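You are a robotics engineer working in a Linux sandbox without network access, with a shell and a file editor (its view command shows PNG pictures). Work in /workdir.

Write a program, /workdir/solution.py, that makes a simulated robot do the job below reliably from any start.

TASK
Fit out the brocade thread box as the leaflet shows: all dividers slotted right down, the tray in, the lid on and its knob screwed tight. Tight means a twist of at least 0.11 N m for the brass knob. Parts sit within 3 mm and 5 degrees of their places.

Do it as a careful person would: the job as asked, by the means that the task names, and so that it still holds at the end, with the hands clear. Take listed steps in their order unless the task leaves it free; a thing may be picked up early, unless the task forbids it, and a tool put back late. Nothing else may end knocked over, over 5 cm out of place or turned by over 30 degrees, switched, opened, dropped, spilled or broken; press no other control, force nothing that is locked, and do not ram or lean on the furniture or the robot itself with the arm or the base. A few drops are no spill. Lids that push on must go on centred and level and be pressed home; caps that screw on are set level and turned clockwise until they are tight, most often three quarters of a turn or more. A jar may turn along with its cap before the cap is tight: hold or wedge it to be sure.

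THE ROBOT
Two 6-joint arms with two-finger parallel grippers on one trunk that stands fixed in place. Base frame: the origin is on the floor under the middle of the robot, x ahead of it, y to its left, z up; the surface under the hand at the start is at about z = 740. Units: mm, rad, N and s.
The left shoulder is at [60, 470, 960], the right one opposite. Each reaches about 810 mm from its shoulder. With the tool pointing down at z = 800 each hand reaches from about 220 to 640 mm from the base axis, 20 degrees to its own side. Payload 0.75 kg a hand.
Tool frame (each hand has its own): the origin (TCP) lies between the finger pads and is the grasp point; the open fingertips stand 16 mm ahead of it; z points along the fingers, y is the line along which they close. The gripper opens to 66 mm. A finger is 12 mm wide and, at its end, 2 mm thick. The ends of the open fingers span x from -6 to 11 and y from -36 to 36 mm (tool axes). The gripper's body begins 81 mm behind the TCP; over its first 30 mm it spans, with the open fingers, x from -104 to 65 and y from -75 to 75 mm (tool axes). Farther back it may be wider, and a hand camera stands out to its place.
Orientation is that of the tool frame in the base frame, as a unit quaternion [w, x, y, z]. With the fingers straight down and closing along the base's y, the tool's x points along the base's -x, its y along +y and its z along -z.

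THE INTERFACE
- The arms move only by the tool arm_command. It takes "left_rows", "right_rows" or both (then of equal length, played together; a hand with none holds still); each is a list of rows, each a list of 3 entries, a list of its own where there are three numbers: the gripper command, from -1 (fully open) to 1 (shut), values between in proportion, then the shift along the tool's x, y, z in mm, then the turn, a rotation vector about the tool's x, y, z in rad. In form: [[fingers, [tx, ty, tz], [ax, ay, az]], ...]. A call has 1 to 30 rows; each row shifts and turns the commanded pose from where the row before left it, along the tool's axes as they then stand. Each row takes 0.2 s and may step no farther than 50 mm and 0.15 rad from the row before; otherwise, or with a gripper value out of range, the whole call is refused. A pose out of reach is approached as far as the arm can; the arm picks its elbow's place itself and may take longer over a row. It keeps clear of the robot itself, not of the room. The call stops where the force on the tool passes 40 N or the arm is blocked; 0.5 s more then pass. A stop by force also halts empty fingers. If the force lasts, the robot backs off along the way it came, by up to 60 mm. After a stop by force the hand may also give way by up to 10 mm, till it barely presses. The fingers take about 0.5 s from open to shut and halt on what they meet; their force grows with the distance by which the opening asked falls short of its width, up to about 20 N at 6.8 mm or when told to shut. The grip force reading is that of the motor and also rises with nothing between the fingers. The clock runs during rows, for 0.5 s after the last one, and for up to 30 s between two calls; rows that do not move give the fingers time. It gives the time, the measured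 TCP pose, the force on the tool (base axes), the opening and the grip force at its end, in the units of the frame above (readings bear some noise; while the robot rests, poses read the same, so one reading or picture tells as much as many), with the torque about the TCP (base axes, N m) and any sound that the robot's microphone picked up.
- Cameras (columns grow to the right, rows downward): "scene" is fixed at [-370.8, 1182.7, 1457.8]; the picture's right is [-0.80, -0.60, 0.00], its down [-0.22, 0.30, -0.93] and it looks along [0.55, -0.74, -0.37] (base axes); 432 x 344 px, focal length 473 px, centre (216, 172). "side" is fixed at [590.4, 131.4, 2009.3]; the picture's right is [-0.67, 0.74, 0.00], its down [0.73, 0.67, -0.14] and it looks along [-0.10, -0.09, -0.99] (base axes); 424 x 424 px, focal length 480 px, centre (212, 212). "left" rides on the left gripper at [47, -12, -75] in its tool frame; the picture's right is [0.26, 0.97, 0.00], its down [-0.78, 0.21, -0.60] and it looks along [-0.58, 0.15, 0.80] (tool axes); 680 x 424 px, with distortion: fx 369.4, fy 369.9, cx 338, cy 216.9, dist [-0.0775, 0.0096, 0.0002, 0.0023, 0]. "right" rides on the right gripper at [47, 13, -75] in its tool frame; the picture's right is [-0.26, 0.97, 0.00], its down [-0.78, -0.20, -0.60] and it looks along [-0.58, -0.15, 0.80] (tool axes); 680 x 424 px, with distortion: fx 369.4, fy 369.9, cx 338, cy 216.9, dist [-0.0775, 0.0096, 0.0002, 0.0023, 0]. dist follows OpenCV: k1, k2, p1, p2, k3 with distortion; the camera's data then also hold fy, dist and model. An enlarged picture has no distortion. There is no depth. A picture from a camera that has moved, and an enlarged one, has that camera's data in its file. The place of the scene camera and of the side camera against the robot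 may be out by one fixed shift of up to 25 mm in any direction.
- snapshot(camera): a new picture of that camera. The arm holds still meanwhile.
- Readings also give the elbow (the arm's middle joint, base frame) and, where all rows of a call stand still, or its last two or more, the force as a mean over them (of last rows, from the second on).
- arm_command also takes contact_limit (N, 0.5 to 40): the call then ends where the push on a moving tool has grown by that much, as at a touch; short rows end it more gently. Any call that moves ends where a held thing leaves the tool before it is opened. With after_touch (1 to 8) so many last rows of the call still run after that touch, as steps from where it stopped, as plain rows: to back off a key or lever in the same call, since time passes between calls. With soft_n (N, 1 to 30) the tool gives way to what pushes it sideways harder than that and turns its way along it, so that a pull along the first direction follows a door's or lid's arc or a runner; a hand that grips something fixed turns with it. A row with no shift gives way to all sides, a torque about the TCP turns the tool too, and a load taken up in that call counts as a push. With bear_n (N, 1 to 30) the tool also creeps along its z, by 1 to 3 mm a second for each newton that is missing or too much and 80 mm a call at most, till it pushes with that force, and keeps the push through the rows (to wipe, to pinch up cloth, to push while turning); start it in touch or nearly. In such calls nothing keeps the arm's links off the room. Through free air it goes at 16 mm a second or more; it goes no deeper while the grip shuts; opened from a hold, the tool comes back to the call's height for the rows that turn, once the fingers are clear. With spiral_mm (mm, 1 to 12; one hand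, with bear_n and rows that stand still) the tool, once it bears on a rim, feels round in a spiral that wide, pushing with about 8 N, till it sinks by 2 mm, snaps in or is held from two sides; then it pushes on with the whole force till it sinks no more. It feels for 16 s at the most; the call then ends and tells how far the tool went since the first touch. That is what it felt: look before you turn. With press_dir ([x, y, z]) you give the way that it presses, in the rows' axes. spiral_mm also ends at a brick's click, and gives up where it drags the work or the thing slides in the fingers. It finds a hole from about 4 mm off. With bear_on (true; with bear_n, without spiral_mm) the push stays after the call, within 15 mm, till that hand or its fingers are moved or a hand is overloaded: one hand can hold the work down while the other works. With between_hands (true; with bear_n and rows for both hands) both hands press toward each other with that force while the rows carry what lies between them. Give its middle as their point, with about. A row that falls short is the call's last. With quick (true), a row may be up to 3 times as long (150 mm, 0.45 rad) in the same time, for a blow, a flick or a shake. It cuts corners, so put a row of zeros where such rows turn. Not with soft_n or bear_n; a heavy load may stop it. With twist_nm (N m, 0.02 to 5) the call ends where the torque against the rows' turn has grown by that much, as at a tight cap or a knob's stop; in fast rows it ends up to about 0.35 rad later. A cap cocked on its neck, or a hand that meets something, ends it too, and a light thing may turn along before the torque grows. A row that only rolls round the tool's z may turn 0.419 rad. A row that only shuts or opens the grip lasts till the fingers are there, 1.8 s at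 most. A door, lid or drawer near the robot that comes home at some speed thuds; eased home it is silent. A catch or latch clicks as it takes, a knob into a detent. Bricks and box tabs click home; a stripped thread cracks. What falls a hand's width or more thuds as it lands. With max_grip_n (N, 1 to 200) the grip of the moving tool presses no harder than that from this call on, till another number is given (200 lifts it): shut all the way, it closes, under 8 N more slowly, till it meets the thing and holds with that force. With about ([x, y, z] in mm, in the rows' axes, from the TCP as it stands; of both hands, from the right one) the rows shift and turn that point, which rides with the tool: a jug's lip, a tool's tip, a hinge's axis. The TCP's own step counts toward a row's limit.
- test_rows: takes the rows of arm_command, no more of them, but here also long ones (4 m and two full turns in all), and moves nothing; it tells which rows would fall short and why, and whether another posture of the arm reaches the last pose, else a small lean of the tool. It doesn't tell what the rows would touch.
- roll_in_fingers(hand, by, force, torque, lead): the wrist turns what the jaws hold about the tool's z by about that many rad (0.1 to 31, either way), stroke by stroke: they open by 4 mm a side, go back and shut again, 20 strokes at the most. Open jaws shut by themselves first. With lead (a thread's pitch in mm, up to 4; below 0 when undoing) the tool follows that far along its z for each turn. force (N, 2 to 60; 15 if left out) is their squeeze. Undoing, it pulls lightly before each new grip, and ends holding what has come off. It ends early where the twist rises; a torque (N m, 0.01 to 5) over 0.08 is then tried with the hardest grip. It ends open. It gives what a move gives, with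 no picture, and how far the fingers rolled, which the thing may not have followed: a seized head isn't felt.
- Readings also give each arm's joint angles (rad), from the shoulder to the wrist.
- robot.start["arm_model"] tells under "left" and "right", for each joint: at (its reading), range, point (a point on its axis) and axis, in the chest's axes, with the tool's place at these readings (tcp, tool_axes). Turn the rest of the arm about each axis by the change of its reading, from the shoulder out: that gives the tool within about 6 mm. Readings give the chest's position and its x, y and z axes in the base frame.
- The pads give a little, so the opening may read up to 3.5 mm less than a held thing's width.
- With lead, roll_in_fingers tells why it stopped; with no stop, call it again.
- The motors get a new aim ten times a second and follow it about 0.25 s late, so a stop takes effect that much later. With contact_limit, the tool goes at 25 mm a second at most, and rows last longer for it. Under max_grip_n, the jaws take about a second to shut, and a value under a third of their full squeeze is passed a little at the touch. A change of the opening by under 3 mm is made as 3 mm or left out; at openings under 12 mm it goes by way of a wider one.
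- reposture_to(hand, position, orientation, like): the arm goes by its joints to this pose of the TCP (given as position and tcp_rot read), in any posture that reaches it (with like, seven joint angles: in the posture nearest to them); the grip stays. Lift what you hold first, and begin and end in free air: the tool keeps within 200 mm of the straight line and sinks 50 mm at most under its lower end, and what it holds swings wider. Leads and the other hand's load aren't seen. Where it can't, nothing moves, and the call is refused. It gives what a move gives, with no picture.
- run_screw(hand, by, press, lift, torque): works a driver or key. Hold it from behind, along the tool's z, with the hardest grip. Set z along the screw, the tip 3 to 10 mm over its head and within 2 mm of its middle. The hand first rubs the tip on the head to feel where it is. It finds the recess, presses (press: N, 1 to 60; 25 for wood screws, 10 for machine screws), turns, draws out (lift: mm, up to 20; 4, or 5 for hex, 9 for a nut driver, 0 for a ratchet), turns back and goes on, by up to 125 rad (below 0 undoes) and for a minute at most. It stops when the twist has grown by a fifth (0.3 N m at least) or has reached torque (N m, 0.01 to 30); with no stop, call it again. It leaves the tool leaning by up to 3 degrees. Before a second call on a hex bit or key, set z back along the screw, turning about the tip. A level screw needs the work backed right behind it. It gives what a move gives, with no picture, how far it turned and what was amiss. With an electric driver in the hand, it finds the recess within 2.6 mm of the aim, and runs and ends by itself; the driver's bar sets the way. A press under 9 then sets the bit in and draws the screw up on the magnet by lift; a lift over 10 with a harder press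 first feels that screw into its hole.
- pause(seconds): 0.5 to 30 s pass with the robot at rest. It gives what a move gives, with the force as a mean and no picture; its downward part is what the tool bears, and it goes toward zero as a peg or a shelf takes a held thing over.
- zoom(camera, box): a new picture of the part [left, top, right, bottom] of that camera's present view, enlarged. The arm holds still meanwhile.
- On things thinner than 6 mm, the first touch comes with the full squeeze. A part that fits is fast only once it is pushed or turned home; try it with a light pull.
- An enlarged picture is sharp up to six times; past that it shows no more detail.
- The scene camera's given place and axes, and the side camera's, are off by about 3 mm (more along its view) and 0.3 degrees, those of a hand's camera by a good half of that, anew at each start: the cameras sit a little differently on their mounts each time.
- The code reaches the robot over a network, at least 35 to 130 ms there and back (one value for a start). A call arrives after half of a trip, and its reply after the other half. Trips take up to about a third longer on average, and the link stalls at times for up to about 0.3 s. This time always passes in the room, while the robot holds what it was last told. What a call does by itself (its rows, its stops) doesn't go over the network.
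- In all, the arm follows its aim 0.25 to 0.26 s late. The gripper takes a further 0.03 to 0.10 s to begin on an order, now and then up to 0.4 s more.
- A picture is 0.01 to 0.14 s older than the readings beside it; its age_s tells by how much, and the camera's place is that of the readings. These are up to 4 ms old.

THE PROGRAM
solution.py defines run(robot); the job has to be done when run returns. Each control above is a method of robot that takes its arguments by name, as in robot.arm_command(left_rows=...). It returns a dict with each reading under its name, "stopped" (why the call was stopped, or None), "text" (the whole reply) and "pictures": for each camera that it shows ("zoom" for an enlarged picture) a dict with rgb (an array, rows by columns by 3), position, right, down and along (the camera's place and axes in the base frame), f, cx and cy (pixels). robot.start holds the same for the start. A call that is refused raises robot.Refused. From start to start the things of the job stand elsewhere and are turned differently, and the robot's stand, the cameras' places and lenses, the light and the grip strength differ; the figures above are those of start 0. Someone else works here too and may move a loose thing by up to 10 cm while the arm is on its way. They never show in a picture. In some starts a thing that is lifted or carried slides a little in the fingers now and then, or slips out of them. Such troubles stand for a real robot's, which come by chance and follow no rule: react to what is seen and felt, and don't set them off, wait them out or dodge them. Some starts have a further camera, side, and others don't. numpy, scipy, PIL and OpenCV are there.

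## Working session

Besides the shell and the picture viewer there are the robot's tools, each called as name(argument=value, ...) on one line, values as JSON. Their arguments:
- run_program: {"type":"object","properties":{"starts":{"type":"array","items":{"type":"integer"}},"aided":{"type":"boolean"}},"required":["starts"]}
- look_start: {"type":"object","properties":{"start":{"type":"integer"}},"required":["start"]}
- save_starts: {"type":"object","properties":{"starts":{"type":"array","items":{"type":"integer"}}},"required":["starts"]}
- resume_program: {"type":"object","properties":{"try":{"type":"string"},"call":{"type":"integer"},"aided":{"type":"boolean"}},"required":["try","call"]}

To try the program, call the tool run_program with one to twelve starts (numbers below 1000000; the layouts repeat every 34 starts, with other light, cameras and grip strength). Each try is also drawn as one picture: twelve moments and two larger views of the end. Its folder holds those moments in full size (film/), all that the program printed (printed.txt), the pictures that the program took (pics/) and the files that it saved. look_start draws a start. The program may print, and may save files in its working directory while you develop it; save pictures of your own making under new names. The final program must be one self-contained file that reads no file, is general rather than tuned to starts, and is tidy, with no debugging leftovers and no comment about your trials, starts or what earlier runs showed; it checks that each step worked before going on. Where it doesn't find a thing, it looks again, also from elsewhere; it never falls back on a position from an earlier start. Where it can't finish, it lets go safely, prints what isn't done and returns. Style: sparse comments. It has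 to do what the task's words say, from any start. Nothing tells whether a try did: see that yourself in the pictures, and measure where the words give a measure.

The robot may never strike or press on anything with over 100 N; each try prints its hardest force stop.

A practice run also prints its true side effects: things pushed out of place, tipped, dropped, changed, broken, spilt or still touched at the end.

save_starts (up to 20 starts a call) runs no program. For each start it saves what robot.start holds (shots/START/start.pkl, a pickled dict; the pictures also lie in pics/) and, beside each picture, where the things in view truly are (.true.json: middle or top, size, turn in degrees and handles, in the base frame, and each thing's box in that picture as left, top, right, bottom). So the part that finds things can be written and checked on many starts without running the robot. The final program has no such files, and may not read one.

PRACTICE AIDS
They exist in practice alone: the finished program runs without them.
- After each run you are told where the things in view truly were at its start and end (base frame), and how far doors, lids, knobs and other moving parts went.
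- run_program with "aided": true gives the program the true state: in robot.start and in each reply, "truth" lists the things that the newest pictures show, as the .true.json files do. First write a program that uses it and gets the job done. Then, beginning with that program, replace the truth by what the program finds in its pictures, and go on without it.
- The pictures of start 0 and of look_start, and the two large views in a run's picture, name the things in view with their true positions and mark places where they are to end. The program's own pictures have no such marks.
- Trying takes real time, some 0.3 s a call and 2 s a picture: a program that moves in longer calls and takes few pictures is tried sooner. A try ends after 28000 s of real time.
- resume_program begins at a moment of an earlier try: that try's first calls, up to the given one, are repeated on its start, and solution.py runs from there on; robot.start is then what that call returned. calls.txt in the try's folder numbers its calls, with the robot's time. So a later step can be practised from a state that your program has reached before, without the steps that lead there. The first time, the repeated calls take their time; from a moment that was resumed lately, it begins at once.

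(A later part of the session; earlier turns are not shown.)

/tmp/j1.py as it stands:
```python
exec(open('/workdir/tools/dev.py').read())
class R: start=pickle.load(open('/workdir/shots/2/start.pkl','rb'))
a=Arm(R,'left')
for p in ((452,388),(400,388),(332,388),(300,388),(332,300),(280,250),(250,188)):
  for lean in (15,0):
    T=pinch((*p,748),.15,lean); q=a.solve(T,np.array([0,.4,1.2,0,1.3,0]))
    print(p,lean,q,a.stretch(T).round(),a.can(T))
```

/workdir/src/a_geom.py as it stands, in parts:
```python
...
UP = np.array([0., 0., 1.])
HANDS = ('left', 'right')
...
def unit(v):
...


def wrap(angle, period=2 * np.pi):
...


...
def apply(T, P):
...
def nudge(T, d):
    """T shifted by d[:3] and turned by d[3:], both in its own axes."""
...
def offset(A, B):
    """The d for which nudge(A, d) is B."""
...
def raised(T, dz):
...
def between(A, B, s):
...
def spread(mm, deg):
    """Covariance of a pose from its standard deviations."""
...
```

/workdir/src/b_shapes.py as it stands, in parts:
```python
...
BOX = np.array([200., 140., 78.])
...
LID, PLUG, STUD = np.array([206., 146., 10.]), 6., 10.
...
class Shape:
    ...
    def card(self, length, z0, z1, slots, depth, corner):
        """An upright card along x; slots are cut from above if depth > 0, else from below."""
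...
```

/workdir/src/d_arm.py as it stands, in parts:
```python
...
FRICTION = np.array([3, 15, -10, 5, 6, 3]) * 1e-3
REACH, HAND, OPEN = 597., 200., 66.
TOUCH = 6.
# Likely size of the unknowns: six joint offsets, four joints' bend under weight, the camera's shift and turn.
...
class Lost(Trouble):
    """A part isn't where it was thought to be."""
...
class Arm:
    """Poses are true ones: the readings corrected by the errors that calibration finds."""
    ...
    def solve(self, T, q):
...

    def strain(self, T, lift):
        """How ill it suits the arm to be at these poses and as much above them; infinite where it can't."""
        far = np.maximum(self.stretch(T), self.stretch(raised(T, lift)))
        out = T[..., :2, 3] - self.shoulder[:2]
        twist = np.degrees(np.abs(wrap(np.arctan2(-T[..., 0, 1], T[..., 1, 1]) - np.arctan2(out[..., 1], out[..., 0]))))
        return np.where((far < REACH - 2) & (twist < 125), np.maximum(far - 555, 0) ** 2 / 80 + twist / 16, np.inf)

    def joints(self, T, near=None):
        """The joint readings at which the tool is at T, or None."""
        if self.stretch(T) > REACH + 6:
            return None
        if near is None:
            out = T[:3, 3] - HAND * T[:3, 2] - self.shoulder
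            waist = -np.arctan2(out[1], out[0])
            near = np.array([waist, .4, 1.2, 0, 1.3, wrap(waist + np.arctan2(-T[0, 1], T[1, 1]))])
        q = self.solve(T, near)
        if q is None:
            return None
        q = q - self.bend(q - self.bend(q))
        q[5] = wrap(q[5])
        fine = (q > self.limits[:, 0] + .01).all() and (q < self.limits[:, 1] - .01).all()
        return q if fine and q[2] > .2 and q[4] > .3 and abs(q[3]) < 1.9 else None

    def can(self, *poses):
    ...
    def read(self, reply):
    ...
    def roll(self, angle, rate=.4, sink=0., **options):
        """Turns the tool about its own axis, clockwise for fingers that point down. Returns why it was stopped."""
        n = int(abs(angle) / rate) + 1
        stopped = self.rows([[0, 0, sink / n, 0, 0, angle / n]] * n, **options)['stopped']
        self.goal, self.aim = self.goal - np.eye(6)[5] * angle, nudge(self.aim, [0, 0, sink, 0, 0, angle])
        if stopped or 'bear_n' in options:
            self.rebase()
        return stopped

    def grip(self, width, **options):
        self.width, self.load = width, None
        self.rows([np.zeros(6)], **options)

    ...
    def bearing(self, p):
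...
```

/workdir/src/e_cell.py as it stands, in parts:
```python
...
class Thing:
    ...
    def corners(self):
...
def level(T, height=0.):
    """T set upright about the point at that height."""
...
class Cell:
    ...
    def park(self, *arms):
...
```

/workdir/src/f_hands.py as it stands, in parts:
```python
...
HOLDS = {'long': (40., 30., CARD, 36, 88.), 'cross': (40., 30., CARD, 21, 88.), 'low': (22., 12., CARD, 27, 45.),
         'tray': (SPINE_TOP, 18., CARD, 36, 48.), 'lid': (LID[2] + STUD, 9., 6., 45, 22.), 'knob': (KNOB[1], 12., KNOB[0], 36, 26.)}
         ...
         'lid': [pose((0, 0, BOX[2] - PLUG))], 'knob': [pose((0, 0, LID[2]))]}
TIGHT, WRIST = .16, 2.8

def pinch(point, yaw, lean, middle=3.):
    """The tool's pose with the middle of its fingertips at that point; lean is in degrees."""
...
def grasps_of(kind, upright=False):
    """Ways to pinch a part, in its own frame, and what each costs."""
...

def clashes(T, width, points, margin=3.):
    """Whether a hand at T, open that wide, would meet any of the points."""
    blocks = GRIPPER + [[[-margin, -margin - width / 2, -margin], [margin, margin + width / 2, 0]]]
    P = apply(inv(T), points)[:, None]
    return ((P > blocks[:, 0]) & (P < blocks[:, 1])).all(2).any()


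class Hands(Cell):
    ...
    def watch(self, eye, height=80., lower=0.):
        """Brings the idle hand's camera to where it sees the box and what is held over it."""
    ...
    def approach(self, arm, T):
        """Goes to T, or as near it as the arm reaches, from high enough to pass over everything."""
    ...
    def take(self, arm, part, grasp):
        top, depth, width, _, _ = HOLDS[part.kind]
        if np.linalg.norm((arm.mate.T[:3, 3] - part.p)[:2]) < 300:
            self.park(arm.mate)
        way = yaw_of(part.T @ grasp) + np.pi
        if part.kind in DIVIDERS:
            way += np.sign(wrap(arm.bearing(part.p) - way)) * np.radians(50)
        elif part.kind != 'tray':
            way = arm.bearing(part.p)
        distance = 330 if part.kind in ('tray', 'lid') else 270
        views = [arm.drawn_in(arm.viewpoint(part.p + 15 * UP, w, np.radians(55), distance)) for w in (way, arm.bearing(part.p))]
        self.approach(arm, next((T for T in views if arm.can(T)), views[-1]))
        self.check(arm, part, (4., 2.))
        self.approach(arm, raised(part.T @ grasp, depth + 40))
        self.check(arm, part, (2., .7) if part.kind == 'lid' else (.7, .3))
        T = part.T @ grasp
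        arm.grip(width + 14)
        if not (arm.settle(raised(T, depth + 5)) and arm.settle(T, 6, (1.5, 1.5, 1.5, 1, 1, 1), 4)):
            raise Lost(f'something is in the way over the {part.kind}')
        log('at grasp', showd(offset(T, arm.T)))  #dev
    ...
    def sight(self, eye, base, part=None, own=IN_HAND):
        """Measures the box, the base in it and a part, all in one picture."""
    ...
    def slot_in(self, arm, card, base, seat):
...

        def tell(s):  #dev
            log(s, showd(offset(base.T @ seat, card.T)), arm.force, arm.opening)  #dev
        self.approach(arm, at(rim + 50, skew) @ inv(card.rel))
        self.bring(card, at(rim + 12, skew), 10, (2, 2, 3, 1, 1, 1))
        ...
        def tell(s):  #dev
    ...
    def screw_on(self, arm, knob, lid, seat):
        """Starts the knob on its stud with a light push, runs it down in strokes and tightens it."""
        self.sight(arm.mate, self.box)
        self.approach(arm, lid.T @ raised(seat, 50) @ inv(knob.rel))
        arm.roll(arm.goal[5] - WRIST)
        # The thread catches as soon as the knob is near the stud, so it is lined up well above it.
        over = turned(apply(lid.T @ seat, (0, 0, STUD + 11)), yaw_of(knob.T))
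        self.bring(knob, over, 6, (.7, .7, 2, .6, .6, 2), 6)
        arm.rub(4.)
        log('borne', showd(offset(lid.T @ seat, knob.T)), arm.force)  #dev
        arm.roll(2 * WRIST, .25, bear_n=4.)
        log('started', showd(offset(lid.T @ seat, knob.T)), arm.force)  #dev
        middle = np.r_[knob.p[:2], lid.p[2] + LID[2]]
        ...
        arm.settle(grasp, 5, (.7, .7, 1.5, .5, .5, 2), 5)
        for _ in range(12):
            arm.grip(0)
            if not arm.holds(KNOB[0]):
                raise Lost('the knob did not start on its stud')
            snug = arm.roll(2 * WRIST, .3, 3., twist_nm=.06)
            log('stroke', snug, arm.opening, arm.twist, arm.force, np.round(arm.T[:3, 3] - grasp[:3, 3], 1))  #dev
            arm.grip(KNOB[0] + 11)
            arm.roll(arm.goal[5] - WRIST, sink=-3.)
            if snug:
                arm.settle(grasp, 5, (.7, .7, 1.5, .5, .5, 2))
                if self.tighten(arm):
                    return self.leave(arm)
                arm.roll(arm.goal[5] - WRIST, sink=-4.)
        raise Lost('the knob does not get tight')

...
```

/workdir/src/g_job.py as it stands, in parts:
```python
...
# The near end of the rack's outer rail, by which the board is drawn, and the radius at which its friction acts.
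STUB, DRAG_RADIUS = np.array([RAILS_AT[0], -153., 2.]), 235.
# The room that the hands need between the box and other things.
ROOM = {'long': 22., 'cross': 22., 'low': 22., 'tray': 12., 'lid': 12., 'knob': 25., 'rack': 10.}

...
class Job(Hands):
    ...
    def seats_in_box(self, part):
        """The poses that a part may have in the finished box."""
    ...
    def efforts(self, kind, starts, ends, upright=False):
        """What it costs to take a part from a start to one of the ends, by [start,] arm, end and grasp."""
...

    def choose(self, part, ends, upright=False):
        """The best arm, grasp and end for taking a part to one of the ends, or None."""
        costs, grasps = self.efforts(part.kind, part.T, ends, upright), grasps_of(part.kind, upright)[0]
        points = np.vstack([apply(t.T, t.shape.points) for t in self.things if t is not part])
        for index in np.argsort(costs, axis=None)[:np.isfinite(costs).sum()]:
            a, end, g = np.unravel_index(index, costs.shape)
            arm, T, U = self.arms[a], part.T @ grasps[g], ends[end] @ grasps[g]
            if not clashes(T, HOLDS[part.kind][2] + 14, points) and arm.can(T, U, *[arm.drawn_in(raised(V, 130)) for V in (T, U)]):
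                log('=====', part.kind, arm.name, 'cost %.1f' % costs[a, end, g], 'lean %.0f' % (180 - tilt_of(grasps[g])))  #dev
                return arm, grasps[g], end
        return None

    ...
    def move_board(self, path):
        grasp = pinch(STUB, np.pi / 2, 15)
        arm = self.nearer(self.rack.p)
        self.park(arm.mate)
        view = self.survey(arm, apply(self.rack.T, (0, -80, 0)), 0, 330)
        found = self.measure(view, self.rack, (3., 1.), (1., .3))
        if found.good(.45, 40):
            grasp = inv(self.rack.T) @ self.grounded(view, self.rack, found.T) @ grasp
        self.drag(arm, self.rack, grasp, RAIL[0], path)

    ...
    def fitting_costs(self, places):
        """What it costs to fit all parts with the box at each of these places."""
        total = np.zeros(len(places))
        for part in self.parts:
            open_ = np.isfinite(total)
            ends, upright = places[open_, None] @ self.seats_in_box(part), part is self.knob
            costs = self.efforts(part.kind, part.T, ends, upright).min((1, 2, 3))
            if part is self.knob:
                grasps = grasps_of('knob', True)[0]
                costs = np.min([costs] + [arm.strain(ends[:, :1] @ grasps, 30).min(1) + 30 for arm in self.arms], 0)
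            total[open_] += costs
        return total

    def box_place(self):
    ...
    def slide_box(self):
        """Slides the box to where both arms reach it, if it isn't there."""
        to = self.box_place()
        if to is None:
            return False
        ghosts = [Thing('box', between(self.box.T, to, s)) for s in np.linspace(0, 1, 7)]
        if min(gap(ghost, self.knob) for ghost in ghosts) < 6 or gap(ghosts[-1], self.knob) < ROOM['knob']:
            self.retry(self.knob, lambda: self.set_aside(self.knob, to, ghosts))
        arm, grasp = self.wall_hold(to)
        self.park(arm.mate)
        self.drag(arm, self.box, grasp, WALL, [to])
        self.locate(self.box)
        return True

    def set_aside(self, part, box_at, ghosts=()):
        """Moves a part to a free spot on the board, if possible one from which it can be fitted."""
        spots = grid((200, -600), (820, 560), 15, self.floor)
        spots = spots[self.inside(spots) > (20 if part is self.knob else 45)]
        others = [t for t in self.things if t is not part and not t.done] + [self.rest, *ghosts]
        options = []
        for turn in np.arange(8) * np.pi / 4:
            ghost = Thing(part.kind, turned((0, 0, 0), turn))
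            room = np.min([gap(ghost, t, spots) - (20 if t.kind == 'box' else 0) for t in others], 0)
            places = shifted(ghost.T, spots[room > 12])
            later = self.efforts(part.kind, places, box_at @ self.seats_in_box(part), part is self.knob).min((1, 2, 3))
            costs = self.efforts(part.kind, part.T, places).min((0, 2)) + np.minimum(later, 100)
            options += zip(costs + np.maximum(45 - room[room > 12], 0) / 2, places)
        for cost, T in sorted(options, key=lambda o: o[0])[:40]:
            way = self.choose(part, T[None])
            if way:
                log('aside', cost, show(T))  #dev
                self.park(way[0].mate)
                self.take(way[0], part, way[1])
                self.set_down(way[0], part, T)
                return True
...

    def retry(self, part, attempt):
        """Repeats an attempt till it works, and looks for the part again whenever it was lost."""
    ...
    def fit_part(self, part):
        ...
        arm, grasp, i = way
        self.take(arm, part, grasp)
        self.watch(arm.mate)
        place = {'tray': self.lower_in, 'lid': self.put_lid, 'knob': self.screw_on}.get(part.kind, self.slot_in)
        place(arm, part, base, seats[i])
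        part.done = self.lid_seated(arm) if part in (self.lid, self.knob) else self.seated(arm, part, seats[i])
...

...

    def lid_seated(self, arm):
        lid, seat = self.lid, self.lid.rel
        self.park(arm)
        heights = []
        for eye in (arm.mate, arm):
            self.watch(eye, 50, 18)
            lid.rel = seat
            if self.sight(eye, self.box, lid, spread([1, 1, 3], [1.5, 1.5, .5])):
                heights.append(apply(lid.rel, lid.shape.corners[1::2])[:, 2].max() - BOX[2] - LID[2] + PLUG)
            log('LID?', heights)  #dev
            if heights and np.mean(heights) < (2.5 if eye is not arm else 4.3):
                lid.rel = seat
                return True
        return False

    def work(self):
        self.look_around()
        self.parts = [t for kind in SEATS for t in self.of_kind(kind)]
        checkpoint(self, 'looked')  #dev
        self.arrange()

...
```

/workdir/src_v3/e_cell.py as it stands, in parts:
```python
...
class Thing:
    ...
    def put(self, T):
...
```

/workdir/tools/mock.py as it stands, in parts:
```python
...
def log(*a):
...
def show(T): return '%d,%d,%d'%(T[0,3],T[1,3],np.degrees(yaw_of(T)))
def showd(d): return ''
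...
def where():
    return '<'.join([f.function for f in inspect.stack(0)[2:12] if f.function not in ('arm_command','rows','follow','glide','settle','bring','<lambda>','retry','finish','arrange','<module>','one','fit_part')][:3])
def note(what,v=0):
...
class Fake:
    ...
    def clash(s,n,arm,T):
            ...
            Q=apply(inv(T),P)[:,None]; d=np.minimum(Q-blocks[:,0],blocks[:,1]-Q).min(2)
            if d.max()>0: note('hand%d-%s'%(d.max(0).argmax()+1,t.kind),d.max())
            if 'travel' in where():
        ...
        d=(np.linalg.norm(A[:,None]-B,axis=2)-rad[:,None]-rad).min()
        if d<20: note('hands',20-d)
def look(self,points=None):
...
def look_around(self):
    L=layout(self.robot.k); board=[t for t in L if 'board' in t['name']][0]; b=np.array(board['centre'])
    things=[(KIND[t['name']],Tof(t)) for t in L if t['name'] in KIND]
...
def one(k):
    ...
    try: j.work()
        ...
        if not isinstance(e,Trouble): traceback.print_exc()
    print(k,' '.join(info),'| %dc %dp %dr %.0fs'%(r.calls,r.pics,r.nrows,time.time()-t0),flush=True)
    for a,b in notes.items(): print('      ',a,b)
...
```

```bash
cd /workdir && python3 - <<'E'
def sub(f,a,b,n=1):
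    s=open(f).read(); assert a in s,(f,a); open(f,'w').write(s.replace(a,b,n))
sub('src/g_job.py','pinch(STUB, np.pi / 2, 15)','pinch(STUB, np.pi / 2, 0)')
sub('src/f_hands.py','''        self.sight(arm.mate, self.box)
        self.approach(arm, lid.T''','''        self.approach(arm, lid.T''')
sub('src/f_hands.py','''        def tell(s):  #dev
            log(s, showd(offset(base.T @ seat, card.T)), arm.force, arm.opening)  #dev
''','''        def tell(s):  #dev
            log(s, showd(offset(base.T @ seat, card.T)), arm.force, arm.opening)  #dev
''')
sub('src/g_job.py','''        self.watch(arm.mate)
        place =''','''        if part is not self.knob:
            self.watch(arm.mate)
        place =''')
s=open('src/g_job.py').read()
i=s.index('    def lid_seated'); j=s.index('    def work')
s=s[:i]+'''    def lid_seated(self, arm):
        """Looks from both sides whether all corners of the lid are down."""
        box, lid, seat = self.box, self.lid, self.lid.rel
        heights, places = [], []
        for eye in (arm.mate, arm):
            self.park(eye.mate)
            self.watch(eye, 50, 18)
            lid.rel = seat
            if self.sight(eye, box, lid, spread([1, 1, 3], [1.5, 1.5, .5])):
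                heights.append(apply(lid.rel, lid.shape.corners[1::2])[:, 2].max() - BOX[2] - LID[2] + PLUG)
            places.append(level(box.T, BOX[2]))
        log('LID?', np.round(heights, 1), show(places[0]), show(places[1]))  #dev
        box.put(between(*places, .5))
        if not heights:
            raise Lost('the lid is not on the box')
        if np.mean(heights) < 4.3:
            lid.rel = seat
        return lid.rel is seat

'''+s[j:]
open('src/g_job.py','w').write(s)
sub('tools/mock.py','''            if d.max()>0: note(''','''            if d.max()>0 and not (d[:,1:].max()<=0 and any(f.frame.f_locals.get('part',f.frame.f_locals.get('thing')) is t for f in inspect.stack(0)[3:9] if f.function in ('take','drag'))): note(''')
sub('tools/mock.py',"'arm_command','rows',","'clash','measure','arm_command','rows',")
E
export OMP_NUM_THREADS=1; (python3 tools/mock.py $(seq 0 16) > /tmp/a.txt 2>&1 &  python3 tools/mock.py $(seq 17 33) > /tmp/b.txt 2>&1; wait); cat /tmp/a.txt /tmp/b.txt | grep -v '^  ' | cut -c1-210; cat /tmp/a.txt /tmp/b.txt | grep '^  ' | awk '{k=$1" "$2; n[k]++; if($3>m[k])m[k]=$3} END{for(k in n) print k,n[k],m[k]}' | sort
```

```text
0 DRAW[-60   0] ->448,216,-83 kn:R0/0 ASIDE ->344,0,-107 lo:L6/9 lo:L7/12 cr:L4/9 cr:L5/9 cr:L7/12 tr:R5/9 lo:L4/9 lo:L5/9 lo:L7/12 li:R3/9 kn:R1/0 FAIL Trouble('a pose is beyond the reach of the right arm') li
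1 DRAW[-80 -20] ->478,304,-80 ->399,54,-104 lo:L7/9 lo:L8/12 cr:L5/9 cr:L5/9 cr:L6/9 tr:R12/21 lo:L4/9 lo:L5/9 lo:L6/9 li:R18/27 FAIL Trouble('the knob is out of reach') set_aside<fit_part<<lambda><retry<finish
2 DRAW[-120    0] ->489,381,-78 kn:L13/9 ASIDE ->421,51,-102 lo:L8/12 lo:L8/12 cr:L5/9 cr:L6/9 cr:L8/12 tr:R16/24 lo:L5/9 lo:L6/9 lo:L7/12 li:R67/45 kn:L1/0 ->605,350,-89 | 385c 61p 2707r 7s
3 DRAW[-40   0] ->467,260,-85 kn:R0/0 ASIDE ->365,7,-109 lo:L7/12 lo:L10/12 cr:L5/9 cr:L5/9 cr:L7/12 tr:R3/9 lo:L4/9 lo:L5/9 lo:L7/12 li:R3/9 kn:R7/0 FAIL Trouble('a pose is beyond the reach of the right arm') 
4 DRAW[-40   0] ->467,260,-85 kn:L21/18 ASIDE ->353,6,-109 lo:L7/9 lo:L9/12 cr:L5/9 cr:L5/9 cr:L7/12 tr:R4/9 lo:L5/9 lo:L5/9 lo:L6/12 li:R3/9 kn:L1/0 ->505,249,-89 | 383c 61p 2670r 7s
Traceback (most recent call last):
IndexError: list index out of range
5 FAIL IndexError('list index out of range') look_around<work<one | 0c 0p 0r 0s
6 DRAW[-80 -20] ->479,304,-80 kn:L3/9 ASIDE ->399,43,-104 lo:L7/9 lo:L8/12 cr:L5/9 cr:L5/9 cr:L6/12 tr:R10/18 lo:L5/9 lo:L5/9 lo:L6/12 li:R17/27 kn:L0/0 ->555,299,-89 | 381c 61p 2627r 7s
7 ->334,6,-113 lo:L7/9 lo:L9/12 cr:L5/9 cr:L5/9 cr:L6/9 tr:R3/9 lo:L5/9 lo:L5/9 lo:L6/9 li:R3/9 kn:R1/0 FAIL Trouble('a pose is beyond the reach of the right arm') line<glide<settle<bring<screw_on | 301c 53p 21
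8 DRAW[-100    0] ->459,227,-80 kn:R1/0 ASIDE ->360,2,-104 lo:L6/12 lo:L7/12 cr:L4/9 cr:L5/9 cr:L9/15 tr:R6/9 lo:L4/9 lo:L5/9 lo:L8/15 li:R7/18 kn:R4/0 FAIL Trouble('a pose is beyond the reach of the right arm'
9 kn:L3/9 ASIDE ->335,7,-113 lo:L7/9 lo:L7/9 cr:L5/9 cr:L6/9 cr:L6/9 tr:R2/9 lo:L5/9 lo:L6/9 lo:L6/9 li:R3/9 kn:L1/0 | 354c 58p 2568r 6s
10 kn:L8/9 ASIDE ->334,5,-113 lo:L7/9 lo:L9/12 cr:L5/9 cr:L5/9 cr:L6/9 tr:R3/9 lo:L5/9 lo:L5/9 lo:L6/9 li:R3/9 kn:L0/0 | 353c 58p 2519r 6s
11 DRAW[-40   0] ->467,310,-85 kn:L0/0 ASIDE ->365,32,-109 lo:L7/9 lo:L8/9 cr:L5/9 cr:L6/9 cr:L6/9 tr:R3/12 lo:L5/9 lo:L6/9 lo:L6/9 li:R6/18 kn:L0/0 ->505,299,-89 | 380c 61p 2622r 7s
12 DRAW[-40   0] ->467,310,-85 kn:L3/9 ASIDE ->377,32,-109 lo:L7/9 lo:L8/9 cr:L5/9 cr:L6/9 cr:L6/9 tr:R7/12 lo:L5/9 lo:L5/9 lo:L6/9 li:R6/18 kn:L0/0 ->505,299,-89 | 381c 61p 2645r 7s
13 DRAW[-120    0] ->489,331,-78 kn:L1/0 ASIDE ->409,49,-102 lo:L7/9 lo:L8/12 cr:L5/9 cr:L6/9 cr:L7/12 tr:R12/21 lo:L5/9 lo:L5/9 lo:L7/12 li:R42/36 kn:L0/0 ->605,300,-89 | 385c 61p 2675r 7s
14 DRAW[-120    0] ->489,331,-78 ->397,84,-90 lo:L6/9 lo:L8/12 cr:L6/9 cr:L6/9 cr:L7/9 tr:R26/27 lo:L5/9 lo:L6/9 lo:L7/9 li:R42/36 FAIL Trouble('the knob is out of reach') set_aside<fit_part<<lambda><retry<fini
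15 DRAW[-120    0] ->489,331,-78 ->397,85,-90 lo:L6/9 lo:L8/12 cr:L6/9 cr:L6/9 cr:L7/9 tr:R27/27 lo:L5/9 lo:L6/9 lo:L7/9 li:R43/36 FAIL Trouble('the knob is out of reach') set_aside<fit_part<<lambda><retry<fini
16 DRAW[-80   0] ->478,271,-82 kn:L7/9 ASIDE ->370,8,-106 lo:L7/12 lo:L10/15 cr:L5/9 cr:L5/9 cr:L8/15 tr:R4/9 lo:L5/9 lo:L5/9 lo:L8/15 li:R8/18 kn:L3/0 ->555,249,-89 | 383c 61p 2650r 7s
17 DRAW[-80   0] ->478,371,-82 kn:L1/0 ASIDE ->394,48,-106 lo:L7/9 lo:L8/9 cr:L5/9 cr:L6/9 cr:L7/9 tr:R7/18 lo:L5/9 lo:L6/9 lo:L6/9 li:R24/27 kn:L0/0 ->555,350,-89 | 383c 61p 2673r 7s
18 DRAW[-40   0] ->467,310,-85 kn:L3/9 ASIDE ->365,32,-109 lo:L7/9 lo:L8/9 cr:L5/9 cr:L6/9 cr:L6/9 tr:R3/12 lo:L5/9 lo:L6/9 lo:L6/9 li:R6/18 kn:L0/0 ->505,299,-89 | 380c 61p 2624r 7s
19 DRAW[-40   0] ->467,311,-85 kn:L3/9 ASIDE ->377,33,-109 lo:L7/9 lo:L8/9 cr:L5/9 cr:L6/9 cr:L6/9 tr:R4/15 lo:L5/9 lo:L5/9 lo:L6/9 li:R6/18 kn:L0/0 ->505,299,-89 | 381c 61p 2644r 7s
20 DRAW[-80  20] ->478,388,-83 kn:L0/0 ASIDE ->389,64,-83 lo:L6/9 lo:L6/9 cr:L7/9 cr:L8/9 cr:L8/9 tr:R19/24 lo:L7/9 lo:L7/9 lo:L8/9 li:R21/27 kn:L1/0 ->555,350,-89 | 383c 61p 2673r 7s
21 DRAW[-100    0] ->459,226,-80 ->359,14,-92 lo:L5/9 lo:L6/12 cr:L5/9 cr:L6/9 cr:L10/15 tr:R6/9 lo:L5/9 lo:L6/9 lo:L10/15 li:R6/18 kn:R10/0 FAIL Trouble('a pose is beyond the reach of the right arm') line<glid
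22 DRAW[-80 -20] ->479,304,-80 kn:L23/9 ASIDE ->387,6,-104 lo:L9/15 lo:L8/12 cr:L5/9 cr:L6/9 cr:L11/18 tr:R6/9 lo:L5/9 lo:L5/9 lo:L10/18 li:R16/27 kn:L8/0 ->555,299,-89 | 383c 61p 2666r 7s
23 kn:R0/0 ASIDE ->334,5,-113 lo:L7/9 lo:L9/12 cr:L5/9 cr:L5/9 cr:L6/9 tr:R4/9 lo:L5/9 lo:L5/9 lo:L6/9 li:R3/9 kn:R1/0 FAIL Trouble('a pose is beyond the reach of the right arm') line<glide<settle<bring<screw_o
24 DRAW[-40   0] ->467,260,-85 kn:L26/18 ASIDE ->353,6,-109 lo:L7/9 lo:L10/12 cr:L5/9 cr:L5/9 cr:L7/12 tr:R4/9 lo:L5/9 lo:L5/9 lo:L6/12 li:R3/9 kn:L1/0 ->505,249,-89 | 383c 61p 2675r 7s
Traceback (most recent call last):
IndexError: list index out of range
25 FAIL IndexError('list index out of range') look_around<work<one | 0c 0p 0r 0s
26 DRAW[-80 -20] ->478,304,-80 ->399,42,-104 lo:L7/9 lo:L8/12 cr:L5/9 cr:L5/9 cr:L6/12 tr:R10/18 lo:L5/9 lo:L5/9 lo:L6/12 li:R16/27 FAIL Trouble('the knob is out of reach') set_aside<fit_part<<lambda><retry<fin
27 ->335,5,-113 lo:L7/9 lo:L9/12 cr:L5/9 cr:L5/9 cr:L6/9 tr:R4/9 lo:L5/9 lo:L5/9 lo:L6/9 li:R3/9 kn:R1/0 FAIL Trouble('a pose is beyond the reach of the right arm') line<glide<settle<bring<screw_on | 302c 53p 2
28 ->407,45,-101 lo:L8/9 lo:L7/9 cr:L6/9 cr:L6/9 cr:L8/12 tr:R11/21 lo:L6/9 lo:L6/9 lo:L7/12 li:R7/18 kn:L4/0 | 335c 55p 2430r 6s
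29 DRAW[-80   0] ->428,171,-82 ->319,-43,-106 lo:L8/15 lo:L6/12 cr:L4/9 cr:L6/12 cr:L17/21 tr:R6/9 lo:L4/9 lo:L5/12 lo:L16/21 li:R4/9 kn:R0/0 FAIL Trouble('a pose is beyond the reach of the right arm') line<gli
30 DRAW[-40   0] ->467,260,-85 ->353,19,-110 lo:L7/9 lo:L10/12 cr:L5/9 cr:L5/9 cr:L6/9 tr:R6/9 lo:L4/9 lo:L5/9 lo:L6/9 li:R3/9 kn:R9/0 FAIL Trouble('a pose is beyond the reach of the right arm') line<glide<sett
31 DRAW[-40   0] ->467,260,-85 kn:R0/0 ASIDE ->353,7,-109 lo:L7/9 lo:L10/12 cr:L5/9 cr:L5/9 cr:L7/12 tr:R4/9 lo:L5/9 lo:L5/9 lo:L6/12 li:R3/9 kn:R4/0 FAIL Trouble('a pose is beyond the reach of the right arm') 
32 DRAW[-120   40] ->489,365,-80 kn:L1/0 ASIDE ->411,44,-104 lo:L8/12 lo:L9/12 cr:L5/9 cr:L6/9 cr:L7/12 tr:R11/21 lo:L5/9 lo:L6/9 lo:L7/12 li:R38/36 kn:L1/0 ->605,300,-89 | 384c 61p 2686r 6s
33 ->334,5,-113 lo:L7/9 lo:L9/12 cr:L5/9 cr:L5/9 cr:L6/9 tr:R5/9 lo:L5/9 lo:L5/9 lo:L6/9 li:R3/9 kn:R1/0 FAIL Trouble('a pose is beyond the reach of the right arm') line<glide<settle<bring<screw_on | 302c 53p 2
File "/workdir/src/g_job.py", 2 line
File "/workdir/tools/mock.py", 4 line
L=layout(self.robot.k); board=[t 2 for
few-box @sight<lid_seated<work 31 66
few-cross @sight<slot_in<work 10 85
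hand1-low @drag<move_board<draw_board 25 2
hand3-box @take 2 1
hand3-lid @take 6 4
hands @travel<approach<take 19 24
limit5 @roll<screw_on<work 2 154
self.look_around()  2 
tips-box @travel<approach<take 3 30
tips-lid @travel<approach<take 3 34
try: j.work() 2 
~~~~~~^^  2 
~~~~~~~~~~~~~~~~^^  2 
~~~~~~~~~~~~~~~~~~~~~~~~~~~~~~~~~~~~~~^^^  2 
```

```bash
cd /workdir && cat > /tmp/j2.py <<'E'
exec(open('/workdir/tools/dev.py').read())
class R: start=pickle.load(open('/workdir/shots/7/start.pkl','rb'))
for n in HANDS:
    a=Arm(R,n); print(a.limits[5],a.zero)
    T=pinch((334,6,860),a.bearing((334,6)),0,0); q=a.joints(T); print(q)
    for i in range(7):
        T=nudge(T,[0,0,0,0,0,-.4]); q=a.solve(T,q); print(q)
E
python3 /tmp/j2.py
```

```text
[-3.05  3.05] [ 0.55  0.01  1.57 -0.    1.58  0.55]
[ 1.04  0.74  1.05  0.    1.35 -0.  ]
[1.04 0.74 1.05 0.   1.35 0.4 ]
[1.04 0.74 1.05 0.   1.35 0.8 ]
[1.04 0.74 1.05 0.   1.35 1.2 ]
[1.04 0.74 1.05 0.   1.35 1.6 ]
[1.04 0.74 1.05 0.   1.35 2.  ]
[1.04 0.74 1.05 0.   1.35 2.4 ]
[1.04 0.74 1.05 0.   1.35 2.8 ]
[-3.05  3.05] [1.08 0.44 0.98 0.   1.74 1.07]
[ 1.05  0.79  0.97 -0.    1.39 -0.  ]
[ 1.05  0.79  0.97 -0.    1.39 -0.4 ]
[ 1.05  0.79  0.97 -0.    1.39 -0.8 ]
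[ 1.05  0.79  0.97 -0.    1.39 -1.2 ]
[ 1.05  0.79  0.97 -0.    1.39 -1.6 ]
[ 1.05  0.79  0.97 -0.    1.39 -2.  ]
[ 1.05  0.79  0.97 -0.    1.39 -2.4 ]
[ 1.05  0.79  0.97 -0.    1.39 -2.8 ]
```

```bash
cd /workdir && python3 - <<'E'
def sub(f,a,b,n=1):
    s=open(f).read(); assert a in s,(f,a); open(f,'w').write(s.replace(a,b,n))
sub('src/d_arm.py','''            waist = -np.arctan2(out[1], out[0])
            near = np.array([waist, .4, 1.2, 0, 1.3, wrap(waist + np.arctan2(-T[0, 1], T[1, 1]))])''','''            way = np.arctan2(out[1], out[0])
            near = np.array([-self.side * way, .4, 1.2, 0, 1.3, self.side * wrap(np.arctan2(-T[0, 1], T[1, 1]) - way)])''')
sub('src/d_arm.py','self.goal - np.eye(6)[5] * angle','self.goal - np.eye(6)[5] * self.side * angle')
sub('src/d_arm.py','''    def grip(self''','''    def wind_back(self, sink=0.):
        self.roll(self.side * self.goal[5] - WRIST, sink=sink)

    def grip(self''')
sub('src/d_arm.py','REACH, HAND, OPEN = 597., 200., 66.\nTOUCH = 6.','REACH, HAND, OPEN, WRIST, TOUCH = 597., 200., 66., 2.8, 6.')
sub('src/f_hands.py','TIGHT, WRIST = .16, 2.8','TIGHT = .16')
sub('src/f_hands.py','arm.roll(arm.goal[5] - WRIST)','arm.wind_back()',9)
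sub('src/f_hands.py','arm.roll(arm.goal[5] - WRIST, sink=','arm.wind_back(',9)
sub('src/f_hands.py','margin=3.','margin=5.')
sub('src/g_job.py','-153., 2.','-156., 3.')
sub('src/g_job.py','''        costs, grasps = self.efforts(part.kind, part.T, ends, upright), grasps_of(part.kind, upright)[0]
        points = np.vstack([apply(t.T, t.shape.points) for t in self.things if t is not part])
''','''        costs = self.efforts(part.kind, part.T, ends, upright) + self.barred(part, upright)
        grasps = grasps_of(part.kind, upright)[0]
''')
sub('src/g_job.py','''            if not clashes(T, HOLDS[part.kind][2] + 14, points) and arm.can(''','''            if arm.can(''')
sub('src/g_job.py','''    def choose(self''','''    def barred(self, part, upright=False):
        """For each grasp, infinite if the hand would meet another thing on its way there, else zero."""
        _, depth, width, _, _ = HOLDS[part.kind]
        points = np.vstack([apply(t.T, t.shape.points) for t in self.things if t is not part])
        points = points[np.linalg.norm(points - part.p, axis=1) < 260]
        return np.array([np.inf if clashes(T, width + 14, points) or clashes(raised(T, depth + 40), OPEN, points) else 0
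                         for T in part.T @ grasps_of(part.kind, upright)[0]])

    def choose(self''')
sub('src/g_job.py','''            costs = self.efforts(part.kind, part.T, places).min((0, 2)) + np.minimum(later, 100)''','''            costs = (self.efforts(part.kind, part.T, places) + barred).min((0, 2)) + np.minimum(later, 100)''')
sub('src/g_job.py','''        options = []
        for turn in np.arange(8)''','''        options, barred = [], self.barred(part)
        for turn in np.arange(8)''')
sub('src/g_job.py','''        if min(gap(ghost, self.knob) for ghost in ghosts) < 6 or gap(ghosts[-1], self.knob) < ROOM['knob']:
            self.retry(self.knob, lambda: self.set_aside(self.knob, to, ghosts))
''','''        knob = self.knob
        handy = np.isfinite(self.efforts('knob', knob.T, to @ self.seats_in_box(knob), True)).any()
        if not handy or min(gap(ghost, knob) for ghost in ghosts) < 6 or gap(ghosts[-1], knob) < ROOM['knob']:
            self.retry(knob, lambda: self.set_aside(knob, to, ghosts))
''')
sub('src/g_job.py',"'knob': 25.","'knob': 38.")
sub('tools/mock.py',"""board=[t for t in L if 'board' in t['name']][0]; b=np.array(board['centre'])""","""b=np.array([t for t in L if 'lid' in t['name']][0]['centre'])+[-90,260,0]""")
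sub('tools/mock.py',"note('hands',20-d)","note('hands-%s'%([f.frame.f_locals['part'].kind for f in inspect.stack(0)[3:12] if 'part' in f.frame.f_locals and f.frame.f_locals['part']]+[''])[0],20-d)")
sub('tools/mock.py',"print(k,' '.join(info)","print(k,' '.join(i for i in info if os.environ.get('ALL') or i[:2] not in ('lo','cr') or int(i[4:].split('/')[0])>12)")
E
cat > tools/mockall.sh <<'E'
#!/bin/bash
cd /workdir; export OMP_NUM_THREADS=1; (python3 tools/mock.py $(seq 0 16) > /tmp/a.txt 2>&1 &  python3 tools/mock.py $(seq 17 33) > /tmp/b.txt 2>&1; wait); cat /tmp/a.txt /tmp/b.txt | grep -v '^  ' | grep "${1:-.}" | sed 's/| .*//' | cut -c1-200; cat /tmp/a.txt /tmp/b.txt | grep '^  ' | awk '{k=$1" "$2; n[k]++; if($3>m[k])m[k]=$3} END{for(k in n) print k,n[k],m[k]}' | sort
E
chmod +x tools/mockall.sh; tools/mockall.sh
```

```text
0 DRAW[-60   0] ->448,216,-83 kn:R0/0 ASIDE ->343,0,-107 tr:R5/9 li:R3/9 kn:R1/0 ->505,199,-89 
1 DRAW[-80 -20] ->478,304,-80 kn:L50/27 ASIDE FAIL Trouble('a pose is beyond the reach of the left arm') line<glide<settle<bring<set_down 
2 DRAW[-120    0] ->489,381,-78 kn:L13/9 ASIDE ->409,51,-102 tr:R13/21 li:R66/45 kn:L0/0 ->605,350,-89 
3 DRAW[-40   0] ->467,261,-85 kn:R0/0 ASIDE ->365,7,-109 tr:R3/9 li:R3/9 kn:R7/0 ->504,249,-90 
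4 DRAW[-40   0] ->467,261,-85 kn:L21/18 ASIDE ->353,7,-110 tr:R4/9 li:R3/9 kn:L1/0 ->505,249,-89 
5 DRAW[-120    0] ->489,331,-78 kn:L14/18 ASIDE ->409,49,-102 tr:R13/21 li:R42/36 kn:L0/0 ->605,300,-89 
6 DRAW[-80 -20] ->479,304,-80 kn:L3/0 ASIDE ->399,43,-104 tr:R10/18 li:R17/27 kn:L0/0 ->555,299,-89 
7 ->334,6,-113 tr:R3/9 li:R3/9 kn:R1/0 
8 DRAW[-100    0] ->459,227,-80 kn:R1/0 ASIDE ->360,2,-104 tr:R6/9 li:R7/18 kn:R4/0 ->554,200,-89 
9 kn:L3/9 ASIDE ->335,7,-113 tr:R2/9 li:R3/9 kn:L1/0 
10 kn:L8/9 ASIDE ->334,5,-113 tr:R3/9 li:R3/9 kn:L0/0 
11 DRAW[-40   0] ->467,310,-85 kn:L0/0 ASIDE ->365,33,-109 tr:R3/12 li:R6/18 kn:L0/0 ->505,299,-89 
12 DRAW[-40   0] ->467,310,-86 kn:L3/9 ASIDE ->377,32,-109 tr:R7/12 li:R6/18 kn:L0/0 ->505,299,-89 
13 DRAW[-120    0] ->489,332,-78 kn:L1/0 ASIDE ->409,49,-102 tr:R12/21 li:R42/36 kn:L1/0 ->605,300,-89 
14 DRAW[-120    0] ->489,332,-78 kn:L20/18 ASIDE ->397,97,-90 tr:R32/30 li:R43/36 kn:L0/0 ->605,300,-89 
15 DRAW[-120    0] ->489,332,-78 kn:L16/18 ASIDE ->397,97,-90 tr:R33/30 li:R43/36 kn:L0/0 ->605,300,-89 
16 DRAW[-80   0] ->478,271,-82 kn:L7/9 ASIDE ->370,8,-106 tr:R4/9 li:R8/18 kn:L3/0 ->555,249,-89 
17 DRAW[-80   0] ->478,371,-82 kn:L1/0 ASIDE ->394,48,-106 tr:R7/18 li:R24/27 kn:L0/0 ->555,350,-89 
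18 DRAW[-40   0] ->467,311,-85 kn:L3/9 ASIDE ->365,33,-109 tr:R3/12 li:R6/18 kn:L0/0 ->505,299,-89 
19 DRAW[-40   0] ->467,311,-85 kn:L5/0 ASIDE ->377,33,-109 tr:R4/15 li:R6/18 kn:L1/0 ->505,299,-89 
20 DRAW[-80  20] ->478,388,-83 kn:L0/0 ASIDE ->389,64,-83 tr:R19/24 li:R21/27 kn:L1/0 ->555,350,-89 
21 DRAW[-100    0] ->459,226,-80 kn:R1/0 ASIDE ->359,2,-104 tr:R6/9 li:R7/18 kn:R4/0 ->554,199,-89 
22 DRAW[-80 -20] ->479,304,-81 kn:L22/9 ASIDE ->387,7,-104 tr:R6/9 li:R16/27 kn:L8/0 ->555,299,-89 
23 kn:R0/0 ASIDE ->334,5,-113 tr:R4/9 li:R3/9 kn:R1/0 
24 DRAW[-40   0] ->467,261,-85 kn:L25/18 ASIDE ->353,6,-109 tr:R4/9 li:R3/9 kn:L1/0 ->505,249,-89 
25 DRAW[-120    0] ->489,332,-78 kn:L0/0 ASIDE ->409,49,-102 tr:R13/21 li:R42/36 kn:L1/0 ->605,300,-89 
26 DRAW[-80 -20] ->478,304,-80 kn:L33/27 ASIDE ->399,55,-104 tr:R12/21 li:R18/27 kn:L1/0 ->555,299,-89 
27 ->335,17,-102 tr:R4/9 li:R3/9 kn:R5/0 
28 kn:L0/0 ASIDE ->334,45,-90 tr:R5/12 li:R2/9 kn:L0/0 
29 DRAW[-80   0] ->428,171,-82 ->319,-43,-106 cr:L17/21 tr:R6/9 lo:L16/21 li:R4/9 kn:R0/0 ->504,149,-90 
30 DRAW[-40   0] ->467,261,-86 ->341,31,-110 tr:R6/9 li:R3/9 kn:R12/0 ->505,249,-90 
31 DRAW[-40   0] ->467,261,-85 kn:R0/0 ASIDE ->353,7,-109 tr:R4/9 li:R3/9 kn:R4/0 ->505,250,-89 
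32 DRAW[-120   40] ->489,365,-80 kn:L1/0 ASIDE ->411,44,-104 tr:R11/21 li:R37/36 kn:L1/0 ->605,300,-89 
33 ->335,18,-113 tr:R5/9 li:R3/9 kn:R4/0 
few-box @sight<lid_seated<work 33 66
few-cross @sight<slot_in<work 10 74
hand1-low @drag<move_board<draw_board 13 1
hand3-box @take 1 
hand3-lid @take 3 2
hands-lid @travel<approach<take 21 37
```

```bash
cd /workdir && python3 - <<'E'
def sub(f,a,b,n=1):
    s=open(f).read(); assert a in s,(f,a); open(f,'w').write(s.replace(a,b,n))
sub('src/g_job.py','''        self.take(arm, part, grasp)
        if part is not self.knob:
            self.watch(arm.mate)
''','''        if part is self.knob:
            self.park(arm.mate)
        else:
            self.watch(arm.mate)
        self.take(arm, part, grasp)
''')
sub('src/f_hands.py','''        if np.linalg.norm((arm.mate.T[:3, 3] - part.p)[:2]) < 300:
            self.park(arm.mate)
''','')
E
V='aside,box place' python3 tools/mock.py 1 26 22 24 14 2 | cut -c1-150
```

```text
   box place 126.69452912800455 inf 387,67,-104
   aside 37.72145026226798 350,405,180
1 DRAW[-80 -20] ->478,304,-80 kn:L50/27 ASIDE FAIL Trouble('a pose is beyond the reach of the left arm') line<glide<settle<bring<set_down | 33c 5p 196
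   box place 122.36955167905562 inf 399,55,-104
   aside 28.019327535132245 305,390,135
   box place 62.6709114771392 62.6709114771392 None
26 DRAW[-80 -20] ->478,304,-80 kn:L33/27 ASIDE ->399,55,-104 tr:R12/21 li:R18/27 kn:L1/0 ->555,299,-89 | 383c 61p 2645r 6s
       few-box @sight<lid_seated<work 47
   box place 136.910604202471 inf 387,7,-105
   aside 24.88026510233965 305,390,-45
   box place 72.9455527876165 72.9455527876165 None
22 DRAW[-80 -20] ->479,304,-81 kn:L22/9 ASIDE ->387,7,-104 tr:R6/9 li:R16/27 kn:L8/0 ->555,299,-89 | 384c 61p 2676r 6s
       hand1-low @drag<move_board<draw_board 0
       few-cross @sight<slot_in<work 64
       few-box @sight<lid_seated<work 44
   box place 100.07472289603463 inf 353,7,-109
   aside 18.160377949181594 380,375,90
   box place 43.27914862845377 43.27914862845377 None
24 DRAW[-40   0] ->467,261,-85 kn:L25/18 ASIDE ->353,6,-109 tr:R4/9 li:R3/9 kn:L1/0 ->505,249,-89 | 384c 61p 2685r 6s
       few-box @sight<lid_seated<work 66
   box place 172.95572639105666 inf 397,97,-90
   aside 23.43482195085081 545,465,45
   box place 109.6053394582442 109.6053394582442 None
14 DRAW[-120    0] ->489,332,-78 kn:L20/18 ASIDE ->397,97,-90 tr:R32/30 li:R43/36 kn:L0/0 ->605,300,-89 | 386c 61p 2674r 7s
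       hand1-low @drag<move_board<draw_board 1
       few-cross @sight<slot_in<work 74
       few-box @sight<lid_seated<work 42
   box place 203.75752435979948 inf 409,51,-102
   aside 6.06387674550787 305,465,90
   box place 115.74316329578235 115.74316329578235 None
2 DRAW[-120    0] ->489,381,-78 kn:L13/9 ASIDE ->409,51,-102 tr:R13/21 li:R66/45 kn:L0/0 ->605,350,-89 | 386c 61p 2723r 6s
       hand1-low @drag<move_board<draw_board 0
       few-box @sight<lid_seated<work 47
```

```bash
cd /workdir && python3 - <<'E'
def sub(f,a,b,n=1):
    s=open(f).read(); assert a in s,(f,a); open(f,'w').write(s.replace(a,b,n))
sub('src/d_arm.py','''    def strain(self, T, lift):''','''    def wrist_bend(self, T):
        """The angle between forearm and tool; the wrist works badly when it is nearly straight."""
        out = T[..., :3, 3] - HAND * T[..., :3, 2] - self.shoulder
        way = unit(out)
        along = np.minimum(np.linalg.norm(out, axis=-1, keepdims=True) / (REACH + 9), 1)
        forearm = along * way - np.sqrt(1 - along ** 2) * unit(UP - way * way[..., 2:])
        return np.arccos(np.clip((forearm * T[..., :3, 2]).sum(-1), -1, 1))

    def strain(self, T, lift):''')
sub('src/d_arm.py','''        return np.where((far < REACH - 2) & (twist < 125), np.maximum(far - 555, 0) ** 2 / 80 + twist / 16, np.inf)''','''        bend = self.wrist_bend(T)
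        cost = np.maximum(far - 555, 0) ** 2 / 80 + twist / 16 + 25 * np.maximum(.7 - bend, 0)
        return np.where((far < REACH - 2) & (twist < 125) & (bend > .42), cost, np.inf)''')
E
cat >> /tmp/j1.py <<'E'
for p in ((452,388),(332,388),(332,300),(500,100)):
  for yaw in (0,1.3):
    T=pinch((*p,748),yaw,20); print(a.joints(T),a.wrist_bend(T))
E
python3 /tmp/j1.py | tail -8;  tools/mockall.sh 'FAIL\|[LR][3-9][0-9]/'; LOOK=1 MOVE=1 tools/mockall.sh 'FAIL\|cal[0-6]'
```

```text
None 0.23018640829347223
[ 0.38  0.56  1.89 -0.49  0.8   2.05] 0.8081693845784569
None 0.1294876869084362
[ 0.54  0.36  2.32 -0.58  0.64  2.34] 0.6559600369041818
None 0.26623252804563446
[ 0.76  0.45  2.12 -0.44  0.79  2.4 ] 0.8038425950055536
[ 0.79  0.87  1.26 -0.34  0.8   1.  ] 0.8017844766949377
None 1.7333484149251759
1 DRAW[-80 -20] ->478,304,-80 kn:L37/27 ASIDE ->387,67,-104 tr:R13/21 li:R19/27 kn:L0/0 ->555,300,-89 
2 DRAW[-120    0] ->489,381,-78 kn:L4/9 ASIDE ->409,51,-102 tr:R13/21 li:R73/45 kn:L0/0 ->605,350,-89 
5 DRAW[-120  -20] ->489,315,-77 kn:L28/18 ASIDE ->402,94,-89 tr:R34/30 li:R47/36 kn:L0/0 ->605,300,-89 
13 DRAW[-120    0] ->489,332,-78 kn:L1/0 ASIDE ->409,49,-102 tr:R12/21 li:R43/36 kn:L0/0 ->605,300,-89 
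14 DRAW[-120    0] ->489,332,-78 kn:L24/18 ASIDE ->397,97,-90 tr:R32/30 li:R44/36 kn:L0/0 ->605,300,-89 
15 DRAW[-120    0] ->489,332,-78 kn:L20/18 ASIDE ->397,97,-90 tr:R33/30 li:R44/36 kn:L0/0 ->605,300,-89 
25 DRAW[-120    0] ->489,332,-78 kn:L0/0 ASIDE ->409,49,-102 tr:R13/21 li:R43/36 kn:L0/0 ->605,300,-89 
29 DRAW[-80 -20] ->428,154,-80 FAIL Trouble('there is no place for the box from which all parts are within reach') box_place<slide_box<arrange<work<one 
32 DRAW[-120  -20] ->489,315,-77 kn:L12/9 ASIDE ->402,46,-101 tr:R11/21 li:R44/36 kn:L0/0 ->605,300,-89 
few-box @sight<lid_seated<work 32 66
few-cross @sight<slot_in<work 11 78
hand1-low @drag<move_board<draw_board 13 1
hand3-lid @take 1 1
14 cal8 cal7 DRAW[-120    0] ->489,332,-78 kn:R0/0 ASIDE ->409,49,-102 tr:R14/21 li:R44/36 kn:R0/0 ASIDE kn:R0/0 ASIDE kn:R0/0 ASIDE kn:R0/0 ASIDE kn:R0/0 ASIDE kn:R0/0 ASIDE FAIL Trouble('the knob co
15 cal8 cal7 DRAW[-120    0] ->489,332,-78 kn:R0/0 ASIDE ->409,49,-102 tr:R14/21 li:R44/36 kn:R0/0 ASIDE kn:R0/0 ASIDE kn:R0/0 ASIDE kn:R0/0 ASIDE kn:R0/0 ASIDE kn:R0/0 ASIDE FAIL Trouble('the knob co
29 cal8 cal8 DRAW[-80 -40] ->428,138,-79 FAIL Trouble('there is no place for the box from which all parts are within reach') box_place<slide_box<arrange<work<one 
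few-box @sight<lid_seated<work 31 66
few-cross @sight<slot_in<work 9 78
few-low @sight<slot_in<work 1 62
hand1-low @drag<move_board<draw_board 13 1
hand3-lid @take 3 3
tips-box @travel<approach<take 3 30
```

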